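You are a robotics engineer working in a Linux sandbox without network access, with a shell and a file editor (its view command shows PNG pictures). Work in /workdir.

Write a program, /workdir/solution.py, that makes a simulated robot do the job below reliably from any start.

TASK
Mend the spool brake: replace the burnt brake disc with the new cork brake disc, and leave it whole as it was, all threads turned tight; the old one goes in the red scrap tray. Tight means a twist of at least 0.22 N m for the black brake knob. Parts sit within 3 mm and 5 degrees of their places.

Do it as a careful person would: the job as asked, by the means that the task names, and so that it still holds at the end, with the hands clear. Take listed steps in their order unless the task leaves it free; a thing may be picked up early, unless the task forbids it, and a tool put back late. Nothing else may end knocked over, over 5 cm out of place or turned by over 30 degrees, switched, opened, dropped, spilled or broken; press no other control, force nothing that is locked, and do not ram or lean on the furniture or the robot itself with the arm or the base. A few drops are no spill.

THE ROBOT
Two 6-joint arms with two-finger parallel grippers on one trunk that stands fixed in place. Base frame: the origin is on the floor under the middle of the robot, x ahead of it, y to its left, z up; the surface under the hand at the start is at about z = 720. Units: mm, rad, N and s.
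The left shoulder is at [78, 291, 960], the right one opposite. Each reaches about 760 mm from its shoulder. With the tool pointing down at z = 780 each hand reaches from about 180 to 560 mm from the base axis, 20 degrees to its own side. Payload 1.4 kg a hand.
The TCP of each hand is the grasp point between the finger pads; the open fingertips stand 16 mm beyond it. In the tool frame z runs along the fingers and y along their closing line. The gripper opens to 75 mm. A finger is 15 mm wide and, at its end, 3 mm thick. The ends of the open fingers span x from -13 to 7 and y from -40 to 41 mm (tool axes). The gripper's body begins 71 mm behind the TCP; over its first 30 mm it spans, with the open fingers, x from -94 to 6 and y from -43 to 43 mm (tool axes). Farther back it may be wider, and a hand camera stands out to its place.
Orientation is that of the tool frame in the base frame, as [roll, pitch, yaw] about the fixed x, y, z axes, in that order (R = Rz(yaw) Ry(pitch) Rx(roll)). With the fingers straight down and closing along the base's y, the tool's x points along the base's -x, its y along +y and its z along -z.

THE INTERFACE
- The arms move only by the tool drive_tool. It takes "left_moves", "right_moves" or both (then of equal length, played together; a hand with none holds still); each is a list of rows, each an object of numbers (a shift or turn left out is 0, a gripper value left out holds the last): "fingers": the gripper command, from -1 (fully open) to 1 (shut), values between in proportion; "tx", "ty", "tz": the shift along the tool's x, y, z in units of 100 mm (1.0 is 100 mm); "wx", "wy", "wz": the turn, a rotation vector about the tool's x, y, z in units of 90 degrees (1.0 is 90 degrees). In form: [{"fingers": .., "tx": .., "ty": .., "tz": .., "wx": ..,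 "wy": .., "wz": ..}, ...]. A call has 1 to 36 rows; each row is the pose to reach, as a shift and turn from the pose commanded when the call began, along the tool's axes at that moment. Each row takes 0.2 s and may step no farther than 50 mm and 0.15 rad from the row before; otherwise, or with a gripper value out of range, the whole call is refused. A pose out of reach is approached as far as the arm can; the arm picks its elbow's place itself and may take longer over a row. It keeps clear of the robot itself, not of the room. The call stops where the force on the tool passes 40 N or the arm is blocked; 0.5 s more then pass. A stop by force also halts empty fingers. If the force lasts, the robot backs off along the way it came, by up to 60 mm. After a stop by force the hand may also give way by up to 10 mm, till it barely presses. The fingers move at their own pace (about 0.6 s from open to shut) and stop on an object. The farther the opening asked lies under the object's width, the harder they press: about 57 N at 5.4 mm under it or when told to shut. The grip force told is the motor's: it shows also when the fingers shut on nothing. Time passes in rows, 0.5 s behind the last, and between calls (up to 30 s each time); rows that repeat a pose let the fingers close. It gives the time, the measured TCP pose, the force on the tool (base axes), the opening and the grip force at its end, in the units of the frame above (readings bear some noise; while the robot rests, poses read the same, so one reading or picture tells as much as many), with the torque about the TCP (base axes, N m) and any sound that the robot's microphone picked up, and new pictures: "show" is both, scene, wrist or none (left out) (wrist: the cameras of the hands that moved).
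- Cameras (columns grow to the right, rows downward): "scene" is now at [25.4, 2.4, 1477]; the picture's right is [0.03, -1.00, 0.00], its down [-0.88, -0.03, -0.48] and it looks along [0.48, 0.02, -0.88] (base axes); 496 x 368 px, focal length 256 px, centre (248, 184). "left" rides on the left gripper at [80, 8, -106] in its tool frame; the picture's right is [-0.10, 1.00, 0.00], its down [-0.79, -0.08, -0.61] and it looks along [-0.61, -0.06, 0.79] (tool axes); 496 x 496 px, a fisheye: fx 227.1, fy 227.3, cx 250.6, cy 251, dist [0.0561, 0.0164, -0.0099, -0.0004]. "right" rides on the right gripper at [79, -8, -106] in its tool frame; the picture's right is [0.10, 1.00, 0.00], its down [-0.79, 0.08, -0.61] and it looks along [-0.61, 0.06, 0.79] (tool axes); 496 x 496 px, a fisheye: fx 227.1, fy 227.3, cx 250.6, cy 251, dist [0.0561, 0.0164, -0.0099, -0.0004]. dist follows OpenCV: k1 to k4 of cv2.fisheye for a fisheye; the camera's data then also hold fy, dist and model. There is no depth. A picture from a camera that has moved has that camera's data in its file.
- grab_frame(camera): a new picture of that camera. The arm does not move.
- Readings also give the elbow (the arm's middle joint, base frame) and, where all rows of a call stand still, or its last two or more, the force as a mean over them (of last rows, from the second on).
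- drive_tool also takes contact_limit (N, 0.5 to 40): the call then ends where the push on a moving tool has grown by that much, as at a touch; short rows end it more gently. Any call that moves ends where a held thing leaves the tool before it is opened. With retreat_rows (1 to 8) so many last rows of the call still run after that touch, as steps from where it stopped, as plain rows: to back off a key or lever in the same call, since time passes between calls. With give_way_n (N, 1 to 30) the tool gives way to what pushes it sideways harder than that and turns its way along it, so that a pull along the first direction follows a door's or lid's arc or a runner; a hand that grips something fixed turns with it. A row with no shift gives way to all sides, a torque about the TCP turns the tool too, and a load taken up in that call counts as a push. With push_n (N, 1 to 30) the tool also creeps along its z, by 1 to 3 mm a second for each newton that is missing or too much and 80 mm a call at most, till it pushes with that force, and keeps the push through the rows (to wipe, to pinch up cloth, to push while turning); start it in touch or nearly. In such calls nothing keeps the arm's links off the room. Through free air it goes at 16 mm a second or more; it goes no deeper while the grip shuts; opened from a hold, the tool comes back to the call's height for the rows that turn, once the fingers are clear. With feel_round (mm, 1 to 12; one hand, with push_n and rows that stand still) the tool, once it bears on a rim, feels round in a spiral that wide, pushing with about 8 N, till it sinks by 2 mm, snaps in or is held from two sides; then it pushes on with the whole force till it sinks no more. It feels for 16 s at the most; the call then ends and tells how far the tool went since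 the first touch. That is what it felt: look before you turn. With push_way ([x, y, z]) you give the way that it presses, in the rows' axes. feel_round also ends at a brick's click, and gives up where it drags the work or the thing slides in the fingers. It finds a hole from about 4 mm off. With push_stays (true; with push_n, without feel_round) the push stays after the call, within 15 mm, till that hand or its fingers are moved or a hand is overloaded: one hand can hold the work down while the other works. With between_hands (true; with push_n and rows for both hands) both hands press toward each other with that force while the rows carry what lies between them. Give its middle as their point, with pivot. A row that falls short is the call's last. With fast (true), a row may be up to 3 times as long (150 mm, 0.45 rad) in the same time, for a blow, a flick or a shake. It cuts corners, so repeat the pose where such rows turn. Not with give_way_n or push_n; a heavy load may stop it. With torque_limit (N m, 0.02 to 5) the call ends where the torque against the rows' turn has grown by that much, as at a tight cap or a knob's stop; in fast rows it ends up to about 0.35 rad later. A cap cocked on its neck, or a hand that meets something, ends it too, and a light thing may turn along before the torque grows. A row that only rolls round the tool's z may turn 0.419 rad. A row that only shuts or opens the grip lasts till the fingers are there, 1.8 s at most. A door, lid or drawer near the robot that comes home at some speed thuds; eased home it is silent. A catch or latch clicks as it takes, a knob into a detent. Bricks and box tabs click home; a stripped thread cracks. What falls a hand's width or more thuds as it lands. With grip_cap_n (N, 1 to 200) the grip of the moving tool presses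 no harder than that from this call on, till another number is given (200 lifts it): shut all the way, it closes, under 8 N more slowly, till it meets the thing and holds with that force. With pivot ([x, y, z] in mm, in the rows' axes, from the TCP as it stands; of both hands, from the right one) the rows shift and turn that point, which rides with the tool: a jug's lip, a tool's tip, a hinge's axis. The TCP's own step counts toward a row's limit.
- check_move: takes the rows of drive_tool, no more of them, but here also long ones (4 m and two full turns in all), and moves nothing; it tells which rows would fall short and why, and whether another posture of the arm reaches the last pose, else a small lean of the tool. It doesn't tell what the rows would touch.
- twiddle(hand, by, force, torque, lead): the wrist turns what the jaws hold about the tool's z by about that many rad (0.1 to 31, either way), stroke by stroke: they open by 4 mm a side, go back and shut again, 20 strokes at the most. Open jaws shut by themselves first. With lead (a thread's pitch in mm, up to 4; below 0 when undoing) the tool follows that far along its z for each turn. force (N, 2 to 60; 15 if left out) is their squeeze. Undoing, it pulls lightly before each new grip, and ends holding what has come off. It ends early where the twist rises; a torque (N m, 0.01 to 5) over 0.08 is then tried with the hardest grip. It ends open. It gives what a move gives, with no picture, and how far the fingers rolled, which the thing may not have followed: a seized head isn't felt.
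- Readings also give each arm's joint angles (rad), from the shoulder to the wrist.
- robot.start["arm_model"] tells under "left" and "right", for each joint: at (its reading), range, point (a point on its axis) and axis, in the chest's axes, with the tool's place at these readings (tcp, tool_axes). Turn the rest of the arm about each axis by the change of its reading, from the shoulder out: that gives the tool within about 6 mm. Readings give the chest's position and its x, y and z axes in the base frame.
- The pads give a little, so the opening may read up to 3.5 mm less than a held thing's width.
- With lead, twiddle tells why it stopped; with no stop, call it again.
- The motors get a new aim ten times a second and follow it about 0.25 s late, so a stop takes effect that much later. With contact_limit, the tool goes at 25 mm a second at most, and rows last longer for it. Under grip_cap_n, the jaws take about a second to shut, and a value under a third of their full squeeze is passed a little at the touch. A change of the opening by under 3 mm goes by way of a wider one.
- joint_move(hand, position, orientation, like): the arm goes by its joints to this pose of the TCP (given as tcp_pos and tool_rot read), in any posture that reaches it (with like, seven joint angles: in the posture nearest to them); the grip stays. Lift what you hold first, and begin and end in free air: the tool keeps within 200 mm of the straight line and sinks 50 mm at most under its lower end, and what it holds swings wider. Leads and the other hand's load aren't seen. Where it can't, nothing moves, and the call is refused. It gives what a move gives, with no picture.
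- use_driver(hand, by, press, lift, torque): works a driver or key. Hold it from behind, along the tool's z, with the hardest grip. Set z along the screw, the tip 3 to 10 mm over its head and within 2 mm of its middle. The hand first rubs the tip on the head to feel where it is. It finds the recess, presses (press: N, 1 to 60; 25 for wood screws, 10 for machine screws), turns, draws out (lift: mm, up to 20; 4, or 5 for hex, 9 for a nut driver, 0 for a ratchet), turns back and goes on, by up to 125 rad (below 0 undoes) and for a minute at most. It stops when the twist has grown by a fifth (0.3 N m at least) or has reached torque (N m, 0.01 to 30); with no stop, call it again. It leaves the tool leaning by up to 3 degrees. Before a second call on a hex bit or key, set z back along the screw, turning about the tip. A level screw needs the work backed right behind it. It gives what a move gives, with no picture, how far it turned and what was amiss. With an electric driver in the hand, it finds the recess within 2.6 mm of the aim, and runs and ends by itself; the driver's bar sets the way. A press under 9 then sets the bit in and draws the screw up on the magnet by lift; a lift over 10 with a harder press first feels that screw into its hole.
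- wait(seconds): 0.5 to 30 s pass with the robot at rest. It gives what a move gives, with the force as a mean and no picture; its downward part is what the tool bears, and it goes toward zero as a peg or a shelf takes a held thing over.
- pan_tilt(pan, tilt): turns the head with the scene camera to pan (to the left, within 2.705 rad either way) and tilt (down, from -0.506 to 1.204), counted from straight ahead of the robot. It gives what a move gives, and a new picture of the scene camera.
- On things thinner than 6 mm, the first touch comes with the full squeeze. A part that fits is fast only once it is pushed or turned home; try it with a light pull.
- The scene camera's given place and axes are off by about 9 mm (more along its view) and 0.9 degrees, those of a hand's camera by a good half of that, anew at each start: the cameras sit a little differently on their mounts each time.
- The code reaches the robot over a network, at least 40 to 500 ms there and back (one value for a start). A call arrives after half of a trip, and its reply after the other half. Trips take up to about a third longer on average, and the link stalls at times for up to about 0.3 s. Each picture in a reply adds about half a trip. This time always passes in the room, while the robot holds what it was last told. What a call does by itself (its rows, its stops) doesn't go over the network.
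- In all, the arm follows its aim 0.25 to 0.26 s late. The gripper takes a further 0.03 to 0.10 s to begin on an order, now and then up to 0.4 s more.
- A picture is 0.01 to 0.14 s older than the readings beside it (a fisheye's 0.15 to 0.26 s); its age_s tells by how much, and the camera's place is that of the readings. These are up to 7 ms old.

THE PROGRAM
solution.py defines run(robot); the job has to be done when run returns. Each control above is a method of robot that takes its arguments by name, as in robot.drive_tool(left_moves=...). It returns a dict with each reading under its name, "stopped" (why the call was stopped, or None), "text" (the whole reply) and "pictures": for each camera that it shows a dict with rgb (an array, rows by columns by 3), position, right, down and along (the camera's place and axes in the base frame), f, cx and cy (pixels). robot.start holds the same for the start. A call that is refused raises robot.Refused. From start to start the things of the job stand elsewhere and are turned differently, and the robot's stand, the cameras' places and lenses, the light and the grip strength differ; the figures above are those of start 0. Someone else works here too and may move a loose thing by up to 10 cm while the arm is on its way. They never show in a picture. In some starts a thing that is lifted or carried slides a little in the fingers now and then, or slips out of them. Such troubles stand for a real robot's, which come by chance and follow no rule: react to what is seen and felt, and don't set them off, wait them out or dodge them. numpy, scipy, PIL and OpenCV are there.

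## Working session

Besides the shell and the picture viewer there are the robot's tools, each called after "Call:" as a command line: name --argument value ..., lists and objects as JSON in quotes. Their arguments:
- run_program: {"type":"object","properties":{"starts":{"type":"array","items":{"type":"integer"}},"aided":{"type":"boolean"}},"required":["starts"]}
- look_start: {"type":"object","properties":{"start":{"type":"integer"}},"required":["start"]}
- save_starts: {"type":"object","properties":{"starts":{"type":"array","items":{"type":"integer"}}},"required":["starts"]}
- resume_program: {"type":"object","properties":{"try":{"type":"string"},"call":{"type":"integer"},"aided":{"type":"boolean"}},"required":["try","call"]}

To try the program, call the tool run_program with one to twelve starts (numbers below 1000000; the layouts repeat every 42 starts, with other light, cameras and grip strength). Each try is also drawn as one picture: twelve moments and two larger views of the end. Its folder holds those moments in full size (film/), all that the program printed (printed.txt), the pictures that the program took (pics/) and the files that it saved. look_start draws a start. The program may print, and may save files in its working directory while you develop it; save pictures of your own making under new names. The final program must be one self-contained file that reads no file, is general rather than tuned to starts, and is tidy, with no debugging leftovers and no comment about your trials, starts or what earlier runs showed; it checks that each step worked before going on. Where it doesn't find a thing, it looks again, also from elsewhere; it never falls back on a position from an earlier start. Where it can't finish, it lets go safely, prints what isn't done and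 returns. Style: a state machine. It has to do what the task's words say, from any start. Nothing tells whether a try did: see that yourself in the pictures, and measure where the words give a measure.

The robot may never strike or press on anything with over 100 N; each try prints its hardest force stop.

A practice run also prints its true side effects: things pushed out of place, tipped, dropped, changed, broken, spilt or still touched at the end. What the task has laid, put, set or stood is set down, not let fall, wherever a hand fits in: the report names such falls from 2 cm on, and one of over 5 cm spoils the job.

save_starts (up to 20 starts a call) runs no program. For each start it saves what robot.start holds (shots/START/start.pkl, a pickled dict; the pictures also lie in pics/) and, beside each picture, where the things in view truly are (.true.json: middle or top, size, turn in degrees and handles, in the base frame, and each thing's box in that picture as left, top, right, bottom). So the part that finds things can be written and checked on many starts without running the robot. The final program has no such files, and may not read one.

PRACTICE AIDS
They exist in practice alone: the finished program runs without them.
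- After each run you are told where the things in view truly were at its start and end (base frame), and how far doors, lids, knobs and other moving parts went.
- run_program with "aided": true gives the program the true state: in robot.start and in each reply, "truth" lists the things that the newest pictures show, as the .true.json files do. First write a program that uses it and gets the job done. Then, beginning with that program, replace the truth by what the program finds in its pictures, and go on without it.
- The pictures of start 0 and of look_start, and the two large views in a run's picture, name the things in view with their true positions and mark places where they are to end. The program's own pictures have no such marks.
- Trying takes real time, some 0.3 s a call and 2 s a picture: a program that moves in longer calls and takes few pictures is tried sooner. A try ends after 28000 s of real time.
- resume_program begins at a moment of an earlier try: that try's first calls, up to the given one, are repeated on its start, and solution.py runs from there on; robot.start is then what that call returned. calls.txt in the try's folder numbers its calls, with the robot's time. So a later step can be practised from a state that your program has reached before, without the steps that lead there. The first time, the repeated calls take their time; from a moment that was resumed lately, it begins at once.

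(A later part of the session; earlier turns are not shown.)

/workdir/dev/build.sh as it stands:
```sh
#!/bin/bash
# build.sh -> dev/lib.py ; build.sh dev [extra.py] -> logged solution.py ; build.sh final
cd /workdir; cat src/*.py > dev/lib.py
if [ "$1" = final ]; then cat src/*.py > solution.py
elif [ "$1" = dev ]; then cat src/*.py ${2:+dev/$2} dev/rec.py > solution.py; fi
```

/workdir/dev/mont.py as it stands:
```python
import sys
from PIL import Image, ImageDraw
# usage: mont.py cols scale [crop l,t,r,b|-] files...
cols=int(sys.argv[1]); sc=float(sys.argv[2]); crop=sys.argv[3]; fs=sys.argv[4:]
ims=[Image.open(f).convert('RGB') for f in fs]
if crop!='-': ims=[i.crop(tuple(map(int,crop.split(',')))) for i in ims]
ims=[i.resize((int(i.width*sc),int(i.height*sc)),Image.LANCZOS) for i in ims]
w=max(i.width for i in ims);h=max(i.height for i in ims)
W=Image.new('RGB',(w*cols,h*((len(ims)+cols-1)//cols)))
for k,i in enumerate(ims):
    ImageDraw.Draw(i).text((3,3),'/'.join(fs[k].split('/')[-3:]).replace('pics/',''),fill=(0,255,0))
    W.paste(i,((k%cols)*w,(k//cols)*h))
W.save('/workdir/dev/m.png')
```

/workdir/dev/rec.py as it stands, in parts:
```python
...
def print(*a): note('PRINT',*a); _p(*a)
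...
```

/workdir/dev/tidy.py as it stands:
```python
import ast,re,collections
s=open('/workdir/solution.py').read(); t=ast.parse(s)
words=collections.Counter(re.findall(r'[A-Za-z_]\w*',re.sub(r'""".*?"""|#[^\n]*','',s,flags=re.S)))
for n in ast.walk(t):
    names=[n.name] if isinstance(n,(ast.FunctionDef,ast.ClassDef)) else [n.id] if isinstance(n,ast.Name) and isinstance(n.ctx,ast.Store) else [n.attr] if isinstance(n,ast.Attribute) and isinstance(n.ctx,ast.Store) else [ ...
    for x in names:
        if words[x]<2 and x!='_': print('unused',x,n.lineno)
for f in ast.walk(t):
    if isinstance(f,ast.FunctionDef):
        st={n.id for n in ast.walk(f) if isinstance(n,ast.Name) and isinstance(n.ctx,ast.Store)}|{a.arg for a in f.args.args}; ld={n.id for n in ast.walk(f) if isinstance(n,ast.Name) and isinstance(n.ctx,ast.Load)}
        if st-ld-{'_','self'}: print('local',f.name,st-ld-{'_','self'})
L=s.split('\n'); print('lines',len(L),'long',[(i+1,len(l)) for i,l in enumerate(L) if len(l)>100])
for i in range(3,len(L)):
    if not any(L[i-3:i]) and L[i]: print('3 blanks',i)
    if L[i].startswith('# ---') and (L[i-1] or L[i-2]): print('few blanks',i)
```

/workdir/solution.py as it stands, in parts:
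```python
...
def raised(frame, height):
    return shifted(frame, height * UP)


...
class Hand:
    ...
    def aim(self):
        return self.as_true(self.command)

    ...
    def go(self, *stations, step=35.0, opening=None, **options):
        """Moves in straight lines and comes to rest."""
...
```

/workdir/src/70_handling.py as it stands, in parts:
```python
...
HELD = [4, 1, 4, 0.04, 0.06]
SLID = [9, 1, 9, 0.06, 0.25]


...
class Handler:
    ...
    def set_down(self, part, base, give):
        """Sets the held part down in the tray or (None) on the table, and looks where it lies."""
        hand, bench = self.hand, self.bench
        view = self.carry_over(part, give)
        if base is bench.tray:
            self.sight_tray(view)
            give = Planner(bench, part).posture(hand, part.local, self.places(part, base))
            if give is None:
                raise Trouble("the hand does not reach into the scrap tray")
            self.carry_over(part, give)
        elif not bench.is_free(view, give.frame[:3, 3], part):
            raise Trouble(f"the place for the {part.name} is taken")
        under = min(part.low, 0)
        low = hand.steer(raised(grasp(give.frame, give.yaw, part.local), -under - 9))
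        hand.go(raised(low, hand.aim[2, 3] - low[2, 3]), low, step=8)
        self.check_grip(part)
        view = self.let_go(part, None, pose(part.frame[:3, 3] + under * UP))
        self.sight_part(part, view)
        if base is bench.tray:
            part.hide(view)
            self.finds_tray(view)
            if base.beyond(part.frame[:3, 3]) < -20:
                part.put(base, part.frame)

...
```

```bash
cd /workdir && python3 - <<'EOF'
p='src/70_handling.py'; s=open(p).read()
old='''        hand.go(raised(low, hand.aim[2, 3] - low[2, 3]), low, step=8)
'''
new='''        hand.go(raised(low, hand.aim[2, 3] - low[2, 3]), low, step=LANDING_STEP)
'''
assert s.count(old)==1; s=s.replace(old,new)
old='''SLID = [9, 1, 9, 0.06, 0.25]
'''
new=old+'''
LANDING_STEP = 4.0          # short, as the hard fingertips may reach the table before the part
'''
assert s.count(old)==1; s=s.replace(old,new)
open(p,'w').write(s)
EOF
dev/build.sh final && python3 dev/tidy.py && python3 -c "import ast;ast.parse(open('solution.py').read())" && diff dev/solution_030.py solution.py; cp solution.py dev/solution_041.py; cp -r src dev/src_041
```

```text
lines 1805 long []
1086a1087,1088
> LANDING_STEP = 4.0          # short, as the hard fingertips may reach the table before the part
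> 
1414c1416
<         hand.go(raised(low, hand.aim[2, 3] - low[2, 3]), low, step=8)
---
>         hand.go(raised(low, hand.aim[2, 3] - low[2, 3]), low, step=LANDING_STEP)
```

Call:
run_program --starts '[2028,2029,2030,2031,2032,2033,2034,2035,2036,2037,2038,2039]' --aided false

```text
start 2028: the program ran to its end; ended at 732 s after 228 calls; force stops 0; side effects: none; picture: runs/041_start2028/film.png
truly, at the start (base frame, mm): orange spindle stand middle [419.0, 199.0, 761.0], turned -9.0 degrees; new cork brake disc middle [209.0, 398.0, 745.0], turned -42.0 degrees; grey spool hub middle [419.0, 199.0, 762.0], turned -9.0 degrees; red spring bush middle [419.0, 199.0, 786.0], turned -9.0 degrees; black brake knob middle [419.0, 199.0, 804.0], turned -9.0 degrees; brake scrap top [615.0, 88.0, 724.0], turned -33.0 degrees; peg board middle [257.0, 388.0, 735.0], turned -42.0 degrees; spool brake leaflet middle [672.0, 445.0, 853.0], turned -52.0 degrees; folded blue t-shirt middle [77.0, 597.0, 749.0], turned -44.0 degrees; red scrap tray middle [615.0, 88.0, 735.0], turned -33.0 degrees; folded blue t-shirt middle [78.0, 604.0, 729.0], turned -46.0 degrees
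truly, at the end (base frame, mm): orange spindle stand middle [419.0, 199.0, 761.0], turned -9.0 degrees; grey spool hub middle [419.0, 199.0, 762.0], turned -8.0 degrees; red spring bush middle [419.0, 199.0, 786.0], turned -8.0 degrees; black brake knob middle [419.0, 199.0, 804.0], turned 55.0 degrees; burnt brake disc middle [614.0, 88.0, 727.0], turned -13.0 degrees; brake scrap top [615.0, 89.0, 724.0], turned -33.0 degrees; peg board middle [257.0, 388.0, 735.0], turned -42.0 degrees; folded blue t-shirt middle [77.0, 597.0, 749.0], turned -44.0 degrees; folded blue t-shirt middle [78.0, 604.0, 729.0], turned -46.0 degrees; yellow tray middle [343.0, 767.0, 735.0], turned -135.0 degrees

start 2029: the program ran to its end; ended at 741 s after 233 calls; force stops 0; side effects: none; picture: runs/041_start2029/film.png
truly, at the start (base frame, mm): orange spindle stand middle [428.0, -10.0, 761.0], turned -56.0 degrees; new cork brake disc middle [374.0, 274.0, 745.0], turned -100.0 degrees; grey spool hub middle [428.0, -10.0, 762.0], turned -56.0 degrees; red spring bush middle [428.0, -10.0, 786.0], turned -56.0 degrees; black brake knob middle [428.0, -10.0, 804.0], turned -56.0 degrees; brake scrap top [478.0, -239.0, 724.0], turned -89.0 degrees; peg board middle [391.0, 228.0, 735.0], turned -100.0 degrees; red scrap tray middle [478.0, -239.0, 735.0], turned -89.0 degrees; blue work t-shirt middle [432.0, -442.0, 768.0]; grey laundry tray middle [410.0, -450.0, 750.0], turned 180.0 degrees; spool brake leaflet middle [723.0, -63.0, 853.0], turned -94.0 degrees
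truly, at the end (base frame, mm): orange spindle stand middle [428.0, -10.0, 761.0], turned -57.0 degrees; grey spool hub middle [428.0, -10.0, 762.0], turned -55.0 degrees; red spring bush middle [428.0, -10.0, 786.0], turned -41.0 degrees; black brake knob middle [428.0, -10.0, 804.0], turned 4.0 degrees; burnt brake disc middle [480.0, -239.0, 727.0], turned -86.0 degrees; brake scrap top [478.0, -241.0, 724.0], turned -89.0 degrees; blue work t-shirt middle [432.0, -442.0, 768.0]; folded blue t-shirt middle [427.0, 518.0, 749.0], turned -89.0 degrees; grey laundry tray middle [410.0, -450.0, 750.0], turned 180.0 degrees; folded blue t-shirt middle [432.0, 522.0, 729.0], turned -91.0 degrees; peg board middle [391.0, 228.0, 735.0], turned -100.0 degrees; red scrap tray middle [478.0, -241.0, 735.0], turned -89.0 degrees

start 2030: the program ran to its end; ended at 748 s after 243 calls; force stops 3, the hardest at 51 N; side effects: none; picture: runs/041_start2030/film.png
truly, at the start (base frame, mm): orange spindle stand middle [365.0, -142.0, 761.0], turned -95.0 degrees; new cork brake disc middle [247.0, 111.0, 745.0], turned -89.0 degrees; grey spool hub middle [365.0, -142.0, 762.0], turned -95.0 degrees; red spring bush middle [365.0, -142.0, 786.0], turned -95.0 degrees; black brake knob middle [365.0, -142.0, 804.0], turned -95.0 degrees; brake scrap top [251.0, -333.0, 724.0], turned -97.0 degrees; peg board middle [273.0, 69.0, 735.0], turned -89.0 degrees; red scrap tray middle [251.0, -333.0, 735.0], turned -97.0 degrees; blue work t-shirt middle [332.0, -592.0, 768.0]; grey laundry tray middle [310.0, -600.0, 750.0], turned 180.0 degrees; spool brake leaflet middle [623.0, -122.0, 853.0], turned -98.0 degrees; folded blue t-shirt middle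 [327.0, 368.0, 749.0], turned -89.0 degrees; folded blue t-shirt middle [332.0, 372.0, 729.0], turned -91.0 degrees
truly, at the end (base frame, mm): orange spindle stand middle [365.0, -143.0, 761.0], turned -95.0 degrees; new cork brake disc middle [365.0, -142.0, 741.0], turned -128.0 degrees; grey spool hub middle [365.0, -142.0, 762.0], turned -95.0 degrees; red spring bush middle [365.0, -143.0, 786.0], turned -95.0 degrees; black brake knob middle [365.0, -143.0, 804.0], turned -43.0 degrees; burnt brake disc middle [250.0, -332.0, 727.0], turned -68.0 degrees; brake scrap top [252.0, -334.0, 724.0], turned -97.0 degrees; blue work t-shirt middle [332.0, -592.0, 768.0]; folded blue t-shirt middle [327.0, 368.0, 749.0], turned -89.0 degrees; grey laundry tray middle [310.0, -600.0, 750.0], turned 180.0 degrees; folded blue t-shirt middle [332.0, 372.0, 729.0], turned -91.0 degrees; red scrap tray middle [252.0, -334.0, 735.0], turned -97.0 degrees; red towel middle [598.0, -632.0, 735.0]

start 2031: the program ran to its end; ended at 712 s after 233 calls; force stops 0; side effects: none; picture: runs/041_start2031/film.png
truly, at the start (base frame, mm): orange spindle stand middle [452.0, 207.0, 761.0], turned -44.0 degrees; new cork brake disc middle [214.0, 393.0, 745.0], turned -42.0 degrees; grey spool hub middle [452.0, 207.0, 762.0], turned -44.0 degrees; red spring bush middle [452.0, 207.0, 786.0], turned -44.0 degrees; black brake knob middle [452.0, 207.0, 804.0], turned -44.0 degrees; brake scrap top [603.0, 75.0, 724.0], turned -62.0 degrees; peg board middle [262.0, 383.0, 735.0], turned -42.0 degrees; folded blue t-shirt middle [77.0, 597.0, 749.0], turned -44.0 degrees; folded blue t-shirt middle [78.0, 604.0, 729.0], turned -46.0 degrees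; spool brake leaflet middle [687.0, 394.0, 853.0], turned -43.0 degrees; red scrap tray middle [603.0, 75.0, 735.0], turned -62.0 degrees; yellow tray middle [343.0, 767.0, 735.0], turned -135.0 degrees
truly, at the end (base frame, mm): orange spindle stand middle [452.0, 207.0, 761.0], turned -44.0 degrees; grey spool hub middle [452.0, 207.0, 762.0], turned -46.0 degrees; red spring bush middle [452.0, 207.0, 786.0], turned -45.0 degrees; black brake knob middle [452.0, 207.0, 804.0], turned 28.0 degrees; burnt brake disc middle [599.0, 73.0, 727.0], turned -52.0 degrees; brake scrap top [603.0, 75.0, 724.0], turned -62.0 degrees; peg board middle [262.0, 383.0, 735.0], turned -42.0 degrees; folded blue t-shirt middle [77.0, 597.0, 749.0], turned -44.0 degrees; folded blue t-shirt middle [78.0, 604.0, 729.0], turned -46.0 degrees; yellow tray middle [343.0, 767.0, 735.0], turned -135.0 degrees

start 2032: the program ran to its end; ended at 748 s after 231 calls; force stops 0; side effects: none; picture: runs/041_start2032/film.png
truly, at the start (base frame, mm): orange spindle stand middle [405.0, -87.0, 761.0], turned -115.0 degrees; new cork brake disc middle [298.0, 182.0, 745.0], turned -89.0 degrees; grey spool hub middle [405.0, -87.0, 762.0], turned -115.0 degrees; red spring bush middle [405.0, -87.0, 786.0], turned -115.0 degrees; black brake knob middle [405.0, -87.0, 804.0], turned -115.0 degrees; brake scrap top [300.0, -333.0, 724.0], turned -88.0 degrees; peg board middle [324.0, 140.0, 735.0], turned -89.0 degrees; red scrap tray middle [300.0, -333.0, 735.0], turned -88.0 degrees; blue work t-shirt middle [382.0, -542.0, 768.0]; grey laundry tray middle [360.0, -550.0, 750.0], turned 180.0 degrees; spool brake leaflet middle [694.0, -88.0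, 853.0], turned -105.0 degrees; folded blue t-shirt middle [377.0, 418.0, 749.0], turned -89.0 degrees; folded blue t-shirt middle [382.0, 422.0, 729.0], turned -91.0 degrees
truly, at the end (base frame, mm): orange spindle stand middle [404.0, -87.0, 761.0], turned -115.0 degrees; new cork brake disc middle [404.0, -87.0, 741.0], turned -98.0 degrees; grey spool hub middle [404.0, -87.0, 762.0], turned -115.0 degrees; red spring bush middle [404.0, -87.0, 786.0], turned -111.0 degrees; black brake knob middle [404.0, -87.0, 804.0], turned -64.0 degrees; burnt brake disc middle [301.0, -331.0, 727.0], turned -156.0 degrees; brake scrap top [300.0, -332.0, 724.0], turned -88.0 degrees; blue work t-shirt middle [382.0, -542.0, 768.0]; folded blue t-shirt middle [377.0, 418.0, 749.0], turned -89.0 degrees; grey laundry tray middle [360.0, -550.0, 750.0], turned 180.0 degrees; folded blue t-shirt middle [382.0, 422.0, 729.0], turned -91.0 degrees; red scrap tray middle [300.0, -332.0, 735.0], turned -88.0 degrees; peg board middle [324.0, 140.0, 735.0], turned -89.0 degrees

start 2033: the program ran to its end; ended at 723 s after 237 calls; force stops 0; side effects: none; picture: runs/041_start2033/film.png
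truly, at the start (base frame, mm): orange spindle stand middle [500.0, -134.0, 761.0], turned -112.0 degrees; new cork brake disc middle [450.0, 178.0, 745.0], turned -90.0 degrees; grey spool hub middle [500.0, -134.0, 762.0], turned -112.0 degrees; red spring bush middle [500.0, -134.0, 786.0], turned -112.0 degrees; black brake knob middle [500.0, -134.0, 804.0], turned -112.0 degrees; brake scrap top [404.0, -339.0, 724.0], turned -95.0 degrees; peg board middle [475.0, 135.0, 735.0], turned -90.0 degrees; red scrap tray middle [404.0, -339.0, 735.0], turned -95.0 degrees; blue work t-shirt middle [482.0, -542.0, 768.0]; grey laundry tray middle [460.0, -550.0, 750.0], turned 180.0 degrees
truly, at the end (base frame, mm): orange spindle stand middle [500.0, -134.0, 761.0], turned -112.0 degrees; new cork brake disc middle [501.0, -134.0, 741.0], turned -122.0 degrees; grey spool hub middle [500.0, -134.0, 762.0], turned -112.0 degrees; red spring bush middle [500.0, -134.0, 786.0], turned -112.0 degrees; black brake knob middle [500.0, -134.0, 804.0], turned -75.0 degrees; burnt brake disc middle [406.0, -340.0, 727.0], turned -136.0 degrees; brake scrap top [404.0, -339.0, 724.0], turned -95.0 degrees; blue work t-shirt middle [482.0, -542.0, 768.0]; grey laundry tray middle [460.0, -550.0, 750.0], turned 180.0 degrees; folded blue t-shirt middle [477.0, 418.0, 749.0], turned -89.0 degrees; folded blue t-shirt middle [482.0, 422.0, 729.0], turned -91.0 degrees; red scrap tray middle [404.0, -339.0, 735.0], turned -95.0 degrees

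start 2034: the program ran to its end; ended at 788 s after 234 calls; force stops 0; side effects: none; picture: runs/041_start2034/film.png
truly, at the start (base frame, mm): orange spindle stand middle [489.0, 27.0, 761.0], turned -62.0 degrees; new cork brake disc middle [360.0, 278.0, 745.0], turned -89.0 degrees; grey spool hub middle [489.0, 27.0, 762.0], turned -62.0 degrees; red spring bush middle [489.0, 27.0, 786.0], turned -62.0 degrees; black brake knob middle [489.0, 27.0, 804.0], turned -62.0 degrees; brake scrap top [364.0, -167.0, 724.0], turned -89.0 degrees; peg board middle [386.0, 236.0, 735.0], turned -89.0 degrees; red scrap tray middle [364.0, -167.0, 735.0], turned -89.0 degrees; folded blue t-shirt middle [426.0, 518.0, 749.0], turned -89.0 degrees; folded blue t-shirt middle [432.0, 522.0, 729.0], turned -91.0 degrees; spool brake leaflet middle [735.0, 44.0, 853.0], turned -98.0 degrees
truly, at the end (base frame, mm): orange spindle stand middle [489.0, 28.0, 761.0], turned -61.0 degrees; grey spool hub middle [488.0, 28.0, 762.0], turned -69.0 degrees; red spring bush middle [489.0, 27.0, 786.0], turned -61.0 degrees; black brake knob middle [489.0, 28.0, 804.0], turned 11.0 degrees; burnt brake disc middle [376.0, -172.0, 727.0], turned -76.0 degrees; brake scrap top [373.0, -173.0, 724.0], turned -89.0 degrees; blue work t-shirt middle [433.0, -442.0, 768.0]; folded blue t-shirt middle [426.0, 518.0, 749.0], turned -89.0 degrees; grey laundry tray middle [410.0, -450.0, 750.0], turned 180.0 degrees; folded blue t-shirt middle [432.0, 522.0, 729.0], turned -91.0 degrees; peg board middle [386.0, 236.0, 735.0], turned -89.0 degrees; red scrap tray middle [373.0, -173.0, 735.0], turned -89.0 degrees

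start 2035: the program ran to its end; ended at 753 s after 242 calls; force stops 0; side effects: none; picture: runs/041_start2035/film.png
truly, at the start (base frame, mm): orange spindle stand middle [368.0, -62.0, 761.0], turned -77.0 degrees; new cork brake disc middle [287.0, 184.0, 745.0], turned -90.0 degrees; grey spool hub middle [368.0, -62.0, 762.0], turned -77.0 degrees; red spring bush middle [368.0, -62.0, 786.0], turned -77.0 degrees; black brake knob middle [368.0, -62.0, 804.0], turned -77.0 degrees; brake scrap top [357.0, -262.0, 724.0], turned -117.0 degrees; peg board middle [312.0, 141.0, 735.0], turned -90.0 degrees; red scrap tray middle [357.0, -262.0, 735.0], turned -117.0 degrees; spool brake leaflet middle [620.0, -217.0, 853.0], turned -98.0 degrees; folded blue t-shirt middle [327.0, 418.0, 749.0], turned -89.0 degrees; blue work t-shirt middle [332.0, -542.0, 768.0]; folded blue t-shirt middle [332.0, 422.0, 729.0], turned -91.0 degrees
truly, at the end (base frame, mm): orange spindle stand middle [368.0, -63.0, 761.0], turned -77.0 degrees; grey spool hub middle [369.0, -63.0, 762.0], turned -75.0 degrees; red spring bush middle [369.0, -63.0, 786.0], turned -77.0 degrees; black brake knob middle [368.0, -63.0, 804.0], turned -12.0 degrees; burnt brake disc middle [355.0, -264.0, 727.0], turned -119.0 degrees; brake scrap top [356.0, -265.0, 724.0], turned -117.0 degrees; blue work t-shirt middle [332.0, -542.0, 768.0]; folded blue t-shirt middle [327.0, 418.0, 749.0], turned -89.0 degrees; grey laundry tray middle [310.0, -550.0, 750.0], turned 180.0 degrees; folded blue t-shirt middle [332.0, 422.0, 729.0], turned -91.0 degrees; red scrap tray middle [356.0, -265.0, 735.0], turned -117.0 degrees; red towel middle [598.0, -582.0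, 735.0]; peg board middle [312.0, 141.0, 735.0], turned -90.0 degrees

start 2036: the program ran to its end; ended at 787 s after 233 calls; force stops 0; side effects: none; picture: runs/041_start2036/film.png
truly, at the start (base frame, mm): orange spindle stand middle [359.0, -96.0, 761.0], turned -51.0 degrees; new cork brake disc middle [321.0, 174.0, 745.0], turned -86.0 degrees; grey spool hub middle [359.0, -96.0, 762.0], turned -51.0 degrees; red spring bush middle [359.0, -96.0, 786.0], turned -51.0 degrees; black brake knob middle [359.0, -96.0, 804.0], turned -51.0 degrees; brake scrap top [323.0, -329.0, 724.0], turned -79.0 degrees; red scrap tray middle [323.0, -329.0, 735.0], turned -79.0 degrees; peg board middle [348.0, 133.0, 735.0], turned -86.0 degrees; blue work t-shirt middle [333.0, -542.0, 768.0]; spool brake leaflet middle [639.0, -189.0, 853.0], turned -81.0 degrees; grey laundry tray middle [310.0, -550.0, 750.0], turned 180.0 degrees
truly, at the end (base frame, mm): orange spindle stand middle [358.0, -96.0, 761.0], turned -51.0 degrees; grey spool hub middle [359.0, -96.0, 762.0], turned -39.0 degrees; red spring bush middle [359.0, -96.0, 786.0], turned -15.0 degrees; black brake knob middle [358.0, -96.0, 804.0], turned 11.0 degrees; burnt brake disc middle [325.0, -320.0, 727.0], turned -91.0 degrees; brake scrap top [324.0, -321.0, 724.0], turned -79.0 degrees; blue work t-shirt middle [333.0, -542.0, 768.0]; folded blue t-shirt middle [326.0, 418.0, 749.0], turned -89.0 degrees; grey laundry tray middle [310.0, -550.0, 750.0], turned 180.0 degrees; folded blue t-shirt middle [332.0, 422.0, 729.0], turned -91.0 degrees; red scrap tray middle [324.0, -321.0, 735.0], turned -79.0 degrees; red towel middle [599.0, -582.0, 735.0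]

start 2037: the program ran to its end; ended at 811 s after 252 calls; force stops 0; side effects: none; picture: runs/041_start2037/film.png
truly, at the start (base frame, mm): orange spindle stand middle [322.0, 6.0, 761.0], turned -59.0 degrees; new cork brake disc middle [364.0, 259.0, 745.0], turned -95.0 degrees; grey spool hub middle [322.0, 6.0, 762.0], turned -59.0 degrees; red spring bush middle [322.0, 6.0, 786.0], turned -59.0 degrees; black brake knob middle [322.0, 6.0, 804.0], turned -59.0 degrees; brake scrap top [433.0, -219.0, 724.0], turned -83.0 degrees; red scrap tray middle [433.0, -219.0, 735.0], turned -83.0 degrees; peg board middle [385.0, 214.0, 735.0], turned -95.0 degrees; spool brake leaflet middle [679.0, -83.0, 853.0], turned -101.0 degrees; blue work t-shirt middle [382.0, -442.0, 768.0]; grey laundry tray middle [360.0, -450.0, 750.0], turned 180.0 degrees
truly, at the end (base frame, mm): orange spindle stand middle [322.0, 5.0, 761.0], turned -59.0 degrees; grey spool hub middle [322.0, 5.0, 762.0], turned -55.0 degrees; red spring bush middle [322.0, 5.0, 786.0], turned 38.0 degrees; black brake knob middle [322.0, 5.0, 804.0], turned 5.0 degrees; burnt brake disc middle [434.0, -226.0, 727.0], turned -96.0 degrees; brake scrap top [435.0, -228.0, 724.0], turned -82.0 degrees; blue work t-shirt middle [382.0, -442.0, 768.0]; folded blue t-shirt middle [377.0, 518.0, 749.0], turned -89.0 degrees; grey laundry tray middle [360.0, -450.0, 750.0], turned 180.0 degrees; folded blue t-shirt middle [382.0, 522.0, 729.0], turned -91.0 degrees; peg board middle [385.0, 214.0, 735.0], turned -95.0 degrees; red scrap tray middle [435.0, -228.0, 735.0], turned -82.0 degrees

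start 2038: the program ran to its end; ended at 756 s after 234 calls; force stops 0; side effects: none; picture: runs/041_start2038/film.png
truly, at the start (base frame, mm): orange spindle stand middle [457.0, -32.0, 761.0], turned -128.0 degrees; new cork brake disc middle [424.0, 224.0, 745.0], turned -89.0 degrees; grey spool hub middle [457.0, -32.0, 762.0], turned -128.0 degrees; red spring bush middle [457.0, -32.0, 786.0], turned -128.0 degrees; black brake knob middle [457.0, -32.0, 804.0], turned -128.0 degrees; brake scrap top [444.0, -251.0, 724.0], turned -91.0 degrees; red scrap tray middle [444.0, -251.0, 735.0], turned -91.0 degrees; peg board middle [449.0, 182.0, 735.0], turned -89.0 degrees; blue work t-shirt middle [482.0, -492.0, 768.0]; grey laundry tray middle [460.0, -500.0, 750.0], turned 180.0 degrees; folded blue t-shirt middle [477.0, 468.0, 749.0], turned -89.0 degrees
truly, at the end (base frame, mm): orange spindle stand middle [457.0, -32.0, 761.0], turned -128.0 degrees; new cork brake disc middle [458.0, -31.0, 741.0], turned -116.0 degrees; grey spool hub middle [458.0, -32.0, 762.0], turned -131.0 degrees; red spring bush middle [457.0, -32.0, 786.0], turned -131.0 degrees; black brake knob middle [457.0, -32.0, 804.0], turned -79.0 degrees; burnt brake disc middle [444.0, -247.0, 727.0], turned -158.0 degrees; brake scrap top [444.0, -243.0, 724.0], turned -91.0 degrees; blue work t-shirt middle [482.0, -492.0, 768.0]; grey laundry tray middle [460.0, -500.0, 750.0], turned 180.0 degrees; folded blue t-shirt middle [477.0, 468.0, 749.0], turned -89.0 degrees; folded blue t-shirt middle [482.0, 472.0, 729.0], turned -91.0 degrees; red scrap tray middle [444.0, -243.0, 735.0], turned -91.0 degrees

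start 2039: the program ran to its end; ended at 722 s after 233 calls; force stops 0; side effects: none; picture: runs/041_start2039/film.png
truly, at the start (base frame, mm): orange spindle stand middle [355.0, -154.0, 761.0], turned -81.0 degrees; new cork brake disc middle [311.0, 141.0, 745.0], turned -89.0 degrees; grey spool hub middle [355.0, -154.0, 762.0], turned -81.0 degrees; red spring bush middle [355.0, -154.0, 786.0], turned -81.0 degrees; black brake knob middle [355.0, -154.0, 804.0], turned -81.0 degrees; brake scrap top [308.0, -337.0, 724.0], turned -97.0 degrees; red scrap tray middle [308.0, -337.0, 735.0], turned -97.0 degrees; peg board middle [337.0, 98.0, 735.0], turned -89.0 degrees; blue work t-shirt middle [332.0, -592.0, 768.0]; grey laundry tray middle [310.0, -600.0, 750.0], turned 180.0 degrees; spool brake leaflet middle [641.0, -112.0, 853.0], turned -81.0 degrees; folded blue t-shirt middle [327.0, 368.0, 749.0], turned -89.0 degrees
truly, at the end (base frame, mm): orange spindle stand middle [355.0, -154.0, 761.0], turned -81.0 degrees; new cork brake disc middle [355.0, -154.0, 741.0], turned -115.0 degrees; grey spool hub middle [355.0, -154.0, 762.0], turned -80.0 degrees; red spring bush middle [355.0, -154.0, 786.0], turned -80.0 degrees; black brake knob middle [355.0, -154.0, 804.0], turned -29.0 degrees; burnt brake disc middle [309.0, -334.0, 727.0], turned -116.0 degrees; brake scrap top [309.0, -328.0, 724.0], turned -97.0 degrees; blue work t-shirt middle [332.0, -592.0, 768.0]; grey laundry tray middle [310.0, -600.0, 750.0], turned 180.0 degrees; folded blue t-shirt middle [327.0, 368.0, 749.0], turned -89.0 degrees; folded blue t-shirt middle [332.0, 372.0, 729.0], turned -91.0 degrees; red scrap tray middle [309.0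, -328.0, 735.0], turned -97.0 degrees; red towel middle [598.0, -632.0, 735.0]
```

```bash
cd /workdir && wc -c runs/041*/printed.txt | tail -1; awk '{t=$2; printf "%s:%.1f ", $1, t-p; p=t} END{print ""}' runs/041_start2030/calls.txt | fold -w 200; ls runs/041_start2030/pics/*.png | wc -l; python3 dev/mont.py 10 0.36 - $(ls runs/041_start2030/pics/*.png | sed -n 5,104p)
```

```text
0 total
1:3.4 2:2.6 3:1.4 4:9.3 5:2.1 6:9.2 7:4.5 8:4.6 9:1.8 10:3.4 11:3.5 12:3.5 13:4.7 14:3.4 15:4.6 16:3.4 17:4.6 18:3.4 19:4.5 20:3.4 21:4.6 22:3.4 23:4.6 24:3.4 25:4.6 26:3.4 27:4.5 28:3.5 29:4.5 30:3.5
 31:4.5 32:3.4 33:4.6 34:3.4 35:4.5 36:3.5 37:4.6 38:3.4 39:4.5 40:3.5 41:4.4 42:3.5 43:4.6 44:3.4 45:4.5 46:3.5 47:4.5 48:3.4 49:4.6 50:3.4 51:4.5 52:3.5 53:4.5 54:3.4 55:4.6 56:3.4 57:4.6 58:3.5 59:
4.6 60:3.4 61:1.0 62:0.8 63:5.2 64:4.7 65:1.2 66:1.0 67:1.8 68:4.6 69:3.9 70:2.1 71:1.9 72:1.4 73:2.3 74:5.1 75:4.6 76:1.3 77:1.0 78:1.8 79:5.0 80:3.6 81:2.3 82:1.2 83:3.2 84:3.3 85:4.6 86:1.3 87:1.0 
88:2.0 89:3.7 90:3.7 91:2.3 92:1.8 93:1.3 94:3.2 95:5.1 96:1.9 97:4.5 98:1.4 99:1.5 100:2.2 101:2.2 102:3.9 103:1.4 104:1.4 105:1.8 106:2.4 107:4.2 108:1.4 109:1.4 110:1.8 111:7.5 112:4.5 113:1.2 114:
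1.8 115:1.9 116:5.3 117:2.5 118:2.0 119:1.3 120:2.0 121:4.4 122:1.9 123:2.4 124:2.1 125:4.0 126:1.8 127:1.9 128:1.4 129:1.0 130:2.5 131:3.9 132:2.2 133:2.0 134:1.2 135:2.1 136:2.9 137:1.7 138:2.3 139:
2.3 140:1.9 141:4.1 142:1.9 143:1.8 144:1.4 145:1.1 146:2.0 147:4.0 148:2.2 149:1.7 150:2.2 151:2.2 152:1.4 153:2.0 154:3.4 155:1.6 156:1.9 157:4.1 158:1.4 159:1.1 160:1.8 161:3.1 162:2.2 163:1.9 164:
1.6 165:2.0 166:3.2 167:3.7 168:3.6 169:3.6 170:3.4 171:1.5 172:2.7 173:2.5 174:2.7 175:2.6 176:3.1 177:1.0 178:4.6 179:3.4 180:1.0 181:1.3 182:1.0 183:1.8 184:3.8 185:2.4 186:1.9 187:3.4 188:3.4 189:
3.5 190:4.7 191:3.1 192:4.5 193:3.0 194:4.6 195:3.0 196:4.5 197:3.1 198:5.1 199:3.1 200:4.5 201:3.1 202:4.5 203:3.2 204:4.5 205:3.1 206:4.6 207:3.1 208:4.5 209:3.1 210:4.5 211:3.0 212:4.8 213:3.0 214:
4.6 215:3.0 216:4.5 217:3.1 218:4.6 219:3.0 220:4.5 221:3.1 222:4.6 223:3.1 224:4.5 225:3.0 226:4.6 227:3.0 228:4.5 229:3.1 230:4.6 231:3.0 232:4.6 233:2.1 234:1.3 235:1.2 236:1.2 237:1.2 238:1.2 239:
1.3 240:1.2 241:1.1 242:1.8 243:5.4 
98
```

View /workdir/dev/m.png

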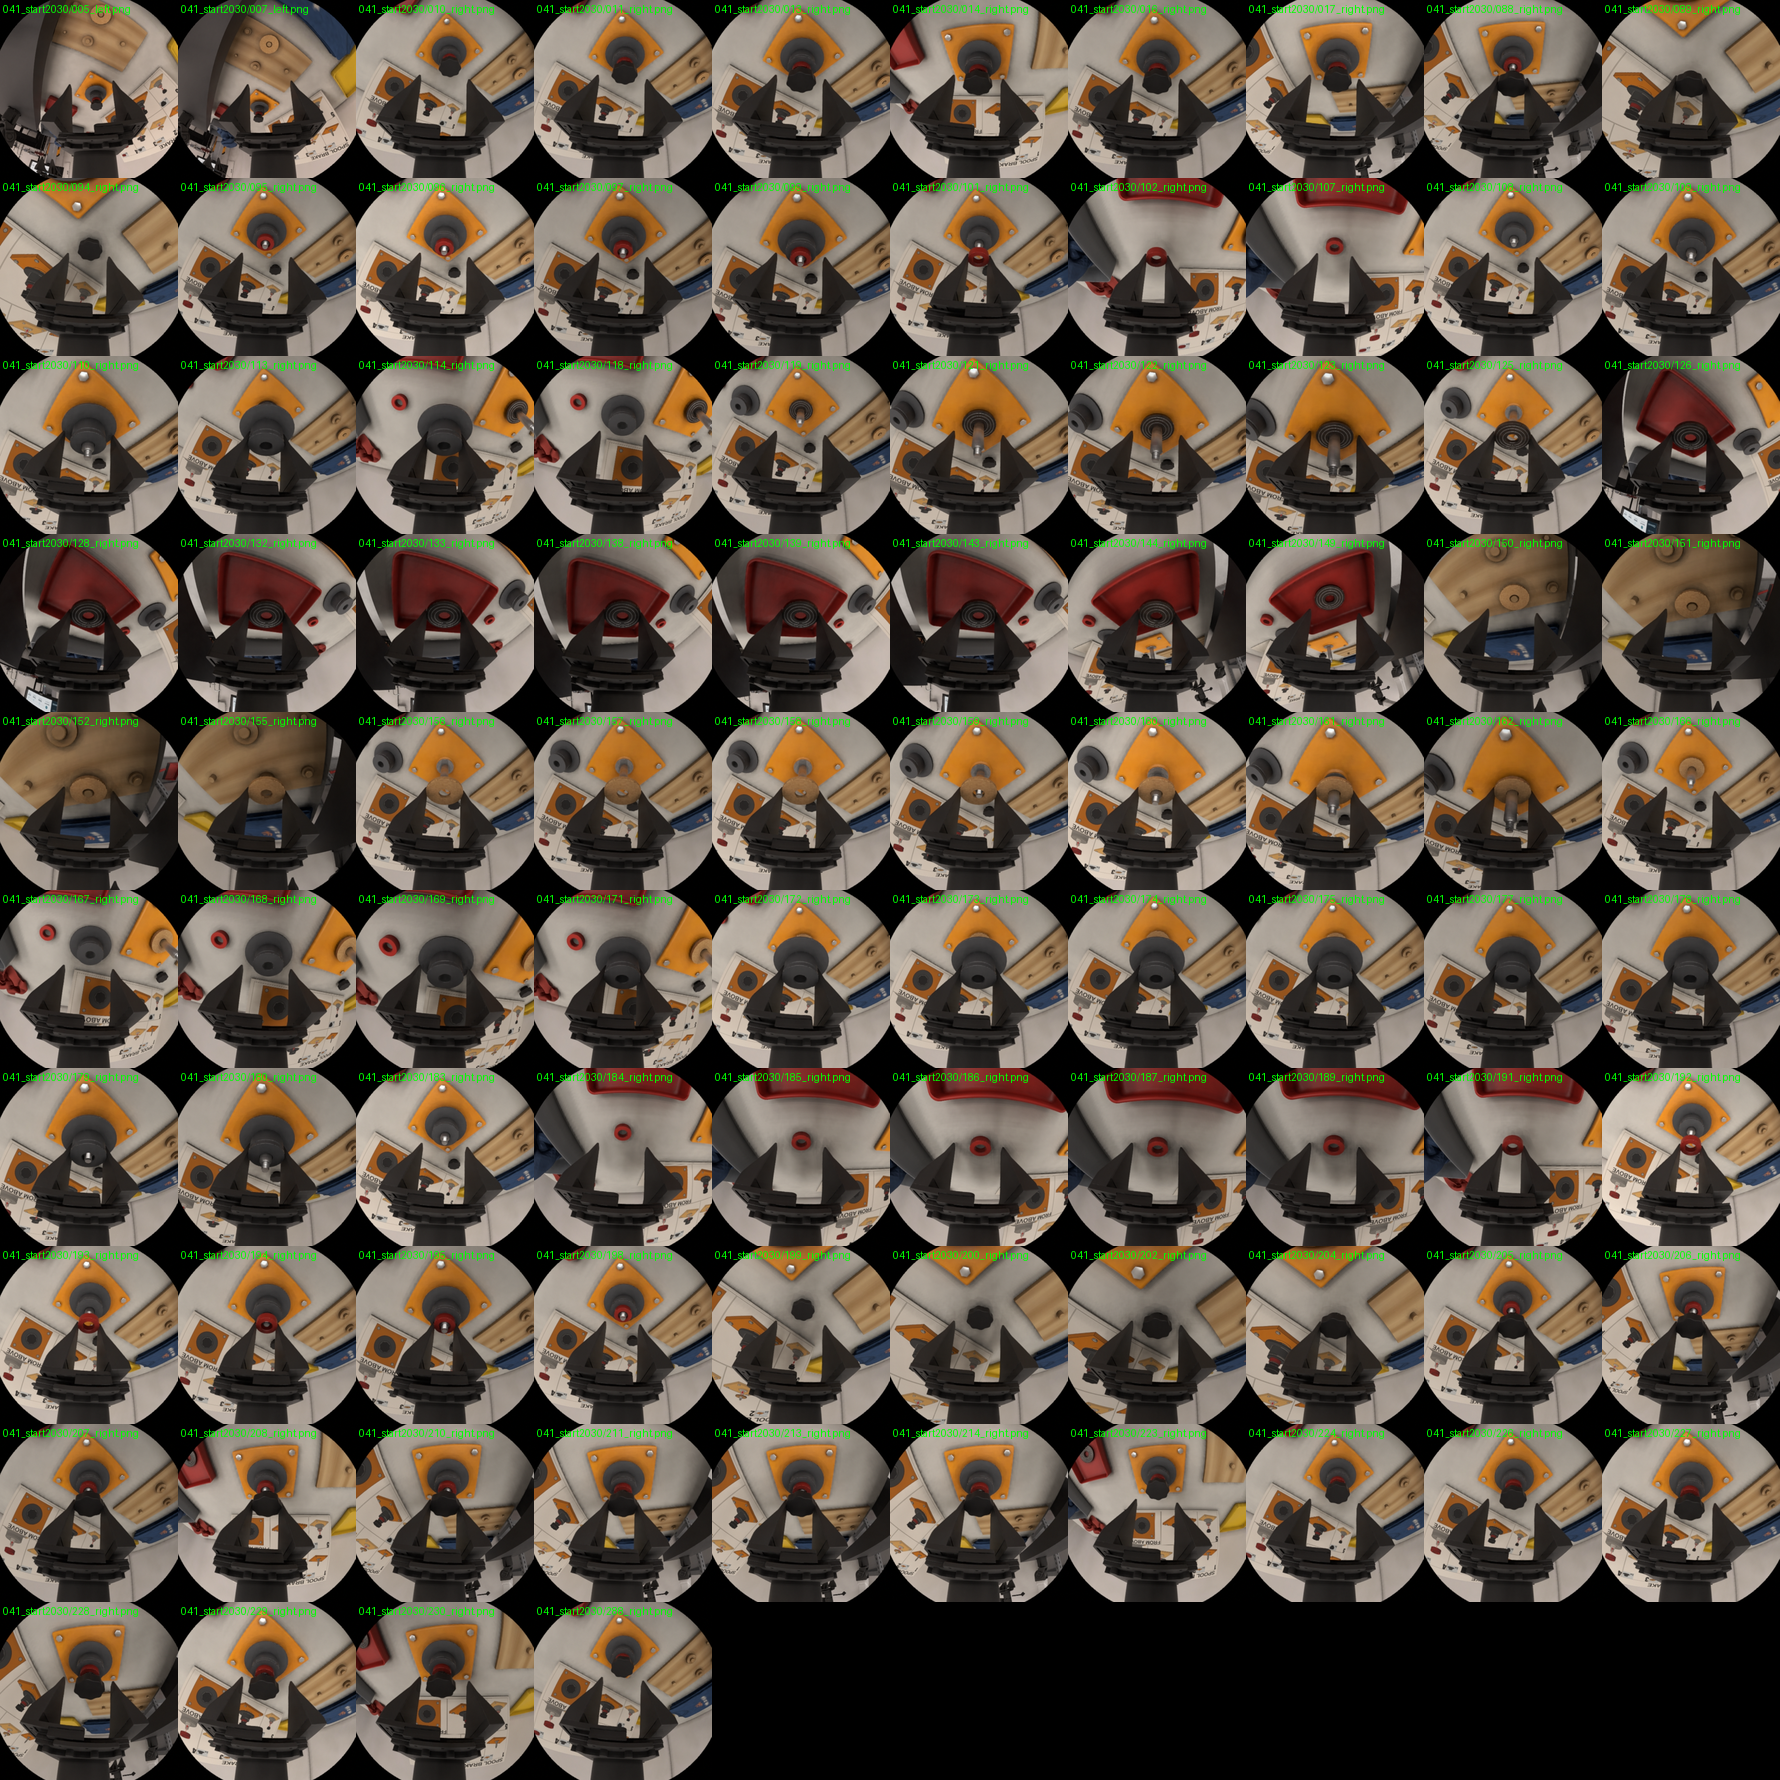

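```bash
cd /workdir && cat > solution.py <<'EOF'
def run(robot):
    s = robot.start
    print(s["stopped"], *[(k, s[k]) for k in s if k.startswith("right_")], sep="\n")
EOF
```

```text
(no output)
```

Call:
resume_program --try "041_start2030" --call 97

```text
start 2030: the program ran to its end; ended at 340 s after 0 calls; force stops 1, the hardest at 47 N; side effects: brake worn is still touched; brake scrap is still touched; picture: runs/042_start2030/film.png
truly, at the start (base frame, mm): orange spindle stand middle [365.0, -142.0, 761.0], turned -95.0 degrees; new cork brake disc middle [247.0, 111.0, 745.0], turned -89.0 degrees; grey spool hub middle [365.0, -142.0, 762.0], turned -95.0 degrees; red spring bush middle [365.0, -142.0, 786.0], turned -95.0 degrees; black brake knob middle [365.0, -142.0, 804.0], turned -95.0 degrees; brake scrap top [251.0, -333.0, 724.0], turned -97.0 degrees; peg board middle [273.0, 69.0, 735.0], turned -89.0 degrees; red scrap tray middle [251.0, -333.0, 735.0], turned -97.0 degrees; blue work t-shirt middle [332.0, -592.0, 768.0]; grey laundry tray middle [310.0, -600.0, 750.0], turned 180.0 degrees; spool brake leaflet middle [623.0, -122.0, 853.0], turned -98.0 degrees; folded blue t-shirt middle [327.0, 368.0, 749.0], turned -89.0 degrees; folded blue t-shirt middle [332.0, 372.0, 729.0], turned -91.0 degrees
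truly, at the end (base frame, mm): orange spindle stand middle [365.0, -143.0, 761.0], turned -95.0 degrees; new cork brake disc middle [247.0, 111.0, 745.0], turned -89.0 degrees; grey spool hub middle [426.0, -285.0, 738.0], turned -121.0 degrees; red spring bush middle [400.0, -374.0, 726.0], turned -137.0 degrees; black brake knob middle [469.0, -33.0, 732.0], turned -133.0 degrees; burnt brake disc middle [251.0, -336.0, 737.0], turned 169.0 degrees; brake scrap top [251.0, -333.0, 724.0], turned -97.0 degrees; red scrap tray middle [251.0, -333.0, 735.0], turned -97.0 degrees; grey laundry tray middle [310.0, -600.0, 750.0], turned 180.0 degrees; blue work t-shirt middle [332.0, -592.0, 768.0]; folded blue t-shirt middle [327.0, 368.0, 749.0], turned -89.0 degrees; folded blue t-shirt middle [332.0, 372.0, 729.0], turned -91.0 degrees; peg board middle [273.0, 69.0, 735.0], turned -89.0 degrees; spool brake leaflet middle [623.0, -122.0, 853.0], turned -98.0 degrees
stopped in row 17 (right hand): the force on the tool passed its limit at 47 N (the readings are from after the stop); the commanded pose is now the measured one
('right_tcp_pos', [249.1, -339.6, 745.2])
('right_tool_rot', [3.004, 0.231, 1.946])
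('right_ft_force', [0.9, -0.8, 5.4])
('right_moment', [-0.06, 0.2, 0.04])
('right_width', 54.7)
('right_grip_force', 51.3)
('right_joint angles', [-0.304, 0.166, 0.0, 2.826, -0.103, 1.66, 0.866])
('right_elbow', [121.5, -318.7, 1220.5])
```

Call:
resume_program --try "041_start2030" --call 102

```text
start 2030: the program ran to its end; ended at 351 s after 0 calls; force stops 2, the hardest at 51 N; side effects: brake worn is still touched; brake scrap is still touched; picture: runs/043_start2030/film.png
truly, at the start (base frame, mm): orange spindle stand middle [365.0, -142.0, 761.0], turned -95.0 degrees; new cork brake disc middle [247.0, 111.0, 745.0], turned -89.0 degrees; grey spool hub middle [365.0, -142.0, 762.0], turned -95.0 degrees; red spring bush middle [365.0, -142.0, 786.0], turned -95.0 degrees; black brake knob middle [365.0, -142.0, 804.0], turned -95.0 degrees; brake scrap top [251.0, -333.0, 724.0], turned -97.0 degrees; peg board middle [273.0, 69.0, 735.0], turned -89.0 degrees; red scrap tray middle [251.0, -333.0, 735.0], turned -97.0 degrees; blue work t-shirt middle [332.0, -592.0, 768.0]; grey laundry tray middle [310.0, -600.0, 750.0], turned 180.0 degrees; spool brake leaflet middle [623.0, -122.0, 853.0], turned -98.0 degrees; folded blue t-shirt middle [327.0, 368.0, 749.0], turned -89.0 degrees; folded blue t-shirt middle [332.0, 372.0, 729.0], turned -91.0 degrees
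truly, at the end (base frame, mm): orange spindle stand middle [365.0, -143.0, 761.0], turned -95.0 degrees; new cork brake disc middle [247.0, 111.0, 745.0], turned -89.0 degrees; grey spool hub middle [426.0, -285.0, 738.0], turned -121.0 degrees; red spring bush middle [400.0, -374.0, 726.0], turned -137.0 degrees; black brake knob middle [469.0, -33.0, 732.0], turned -133.0 degrees; burnt brake disc middle [258.0, -339.0, 741.0], turned 152.0 degrees; brake scrap top [251.0, -333.0, 724.0], turned -97.0 degrees; red scrap tray middle [251.0, -333.0, 735.0], turned -97.0 degrees; grey laundry tray middle [310.0, -600.0, 750.0], turned 180.0 degrees; blue work t-shirt middle [332.0, -592.0, 768.0]; folded blue t-shirt middle [327.0, 368.0, 749.0], turned -89.0 degrees; folded blue t-shirt middle [332.0, 372.0, 729.0], turned -91.0 degrees; peg board middle [273.0, 69.0, 735.0], turned -89.0 degrees; spool brake leaflet middle [623.0, -122.0, 853.0], turned -98.0 degrees
stopped in row 13 (right hand): the force on the tool passed its limit at 51 N (the readings are from after the stop); the commanded pose is now the measured one
('right_tcp_pos', [255.0, -343.7, 749.7])
('right_tool_rot', [2.836, 0.173, 1.648])
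('right_ft_force', [-1.2, 0.2, 5.1])
('right_moment', [0.0, 0.21, 0.02])
('right_width', 54.7)
('right_grip_force', 51.3)
('right_joint angles', [-0.41, 0.127, 0.0, 2.929, -0.265, 1.574, 1.054])
('right_elbow', [109.5, -320.7, 1222.5])
```

```bash
cd /workdir && dev/build.sh dev
```

```text
(no output)
```

Call:
run_program --starts '[2030]' --aided true

```text
start 2030: the program ran to its end; ended at 725 s after 234 calls; force stops 0; side effects: none; picture: runs/044_start2030/film.png
truly, at the start (base frame, mm): orange spindle stand middle [365.0, -142.0, 761.0], turned -95.0 degrees; new cork brake disc middle [247.0, 111.0, 745.0], turned -89.0 degrees; grey spool hub middle [365.0, -142.0, 762.0], turned -95.0 degrees; red spring bush middle [365.0, -142.0, 786.0], turned -95.0 degrees; black brake knob middle [365.0, -142.0, 804.0], turned -95.0 degrees; brake scrap top [251.0, -333.0, 724.0], turned -97.0 degrees; peg board middle [273.0, 69.0, 735.0], turned -89.0 degrees; red scrap tray middle [251.0, -333.0, 735.0], turned -97.0 degrees; blue work t-shirt middle [332.0, -592.0, 768.0]; grey laundry tray middle [310.0, -600.0, 750.0], turned 180.0 degrees; spool brake leaflet middle [623.0, -122.0, 853.0], turned -98.0 degrees; folded blue t-shirt middle [327.0, 368.0, 749.0], turned -89.0 degrees; folded blue t-shirt middle [332.0, 372.0, 729.0], turned -91.0 degrees
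truly, at the end (base frame, mm): orange spindle stand middle [364.0, -143.0, 761.0], turned -96.0 degrees; new cork brake disc middle [364.0, -143.0, 741.0], turned -128.0 degrees; grey spool hub middle [364.0, -143.0, 762.0], turned -98.0 degrees; red spring bush middle [364.0, -144.0, 786.0], turned -97.0 degrees; black brake knob middle [364.0, -143.0, 804.0], turned -42.0 degrees; burnt brake disc middle [252.0, -336.0, 727.0], turned 167.0 degrees; brake scrap top [248.0, -334.0, 724.0], turned -97.0 degrees; blue work t-shirt middle [332.0, -592.0, 768.0]; folded blue t-shirt middle [327.0, 368.0, 749.0], turned -89.0 degrees; grey laundry tray middle [310.0, -600.0, 750.0], turned 180.0 degrees; folded blue t-shirt middle [332.0, 372.0, 729.0], turned -91.0 degrees; red scrap tray middle [248.0, -334.0, 735.0], turned -97.0 degrees; red towel middle [598.0, -632.0, 735.0]
```

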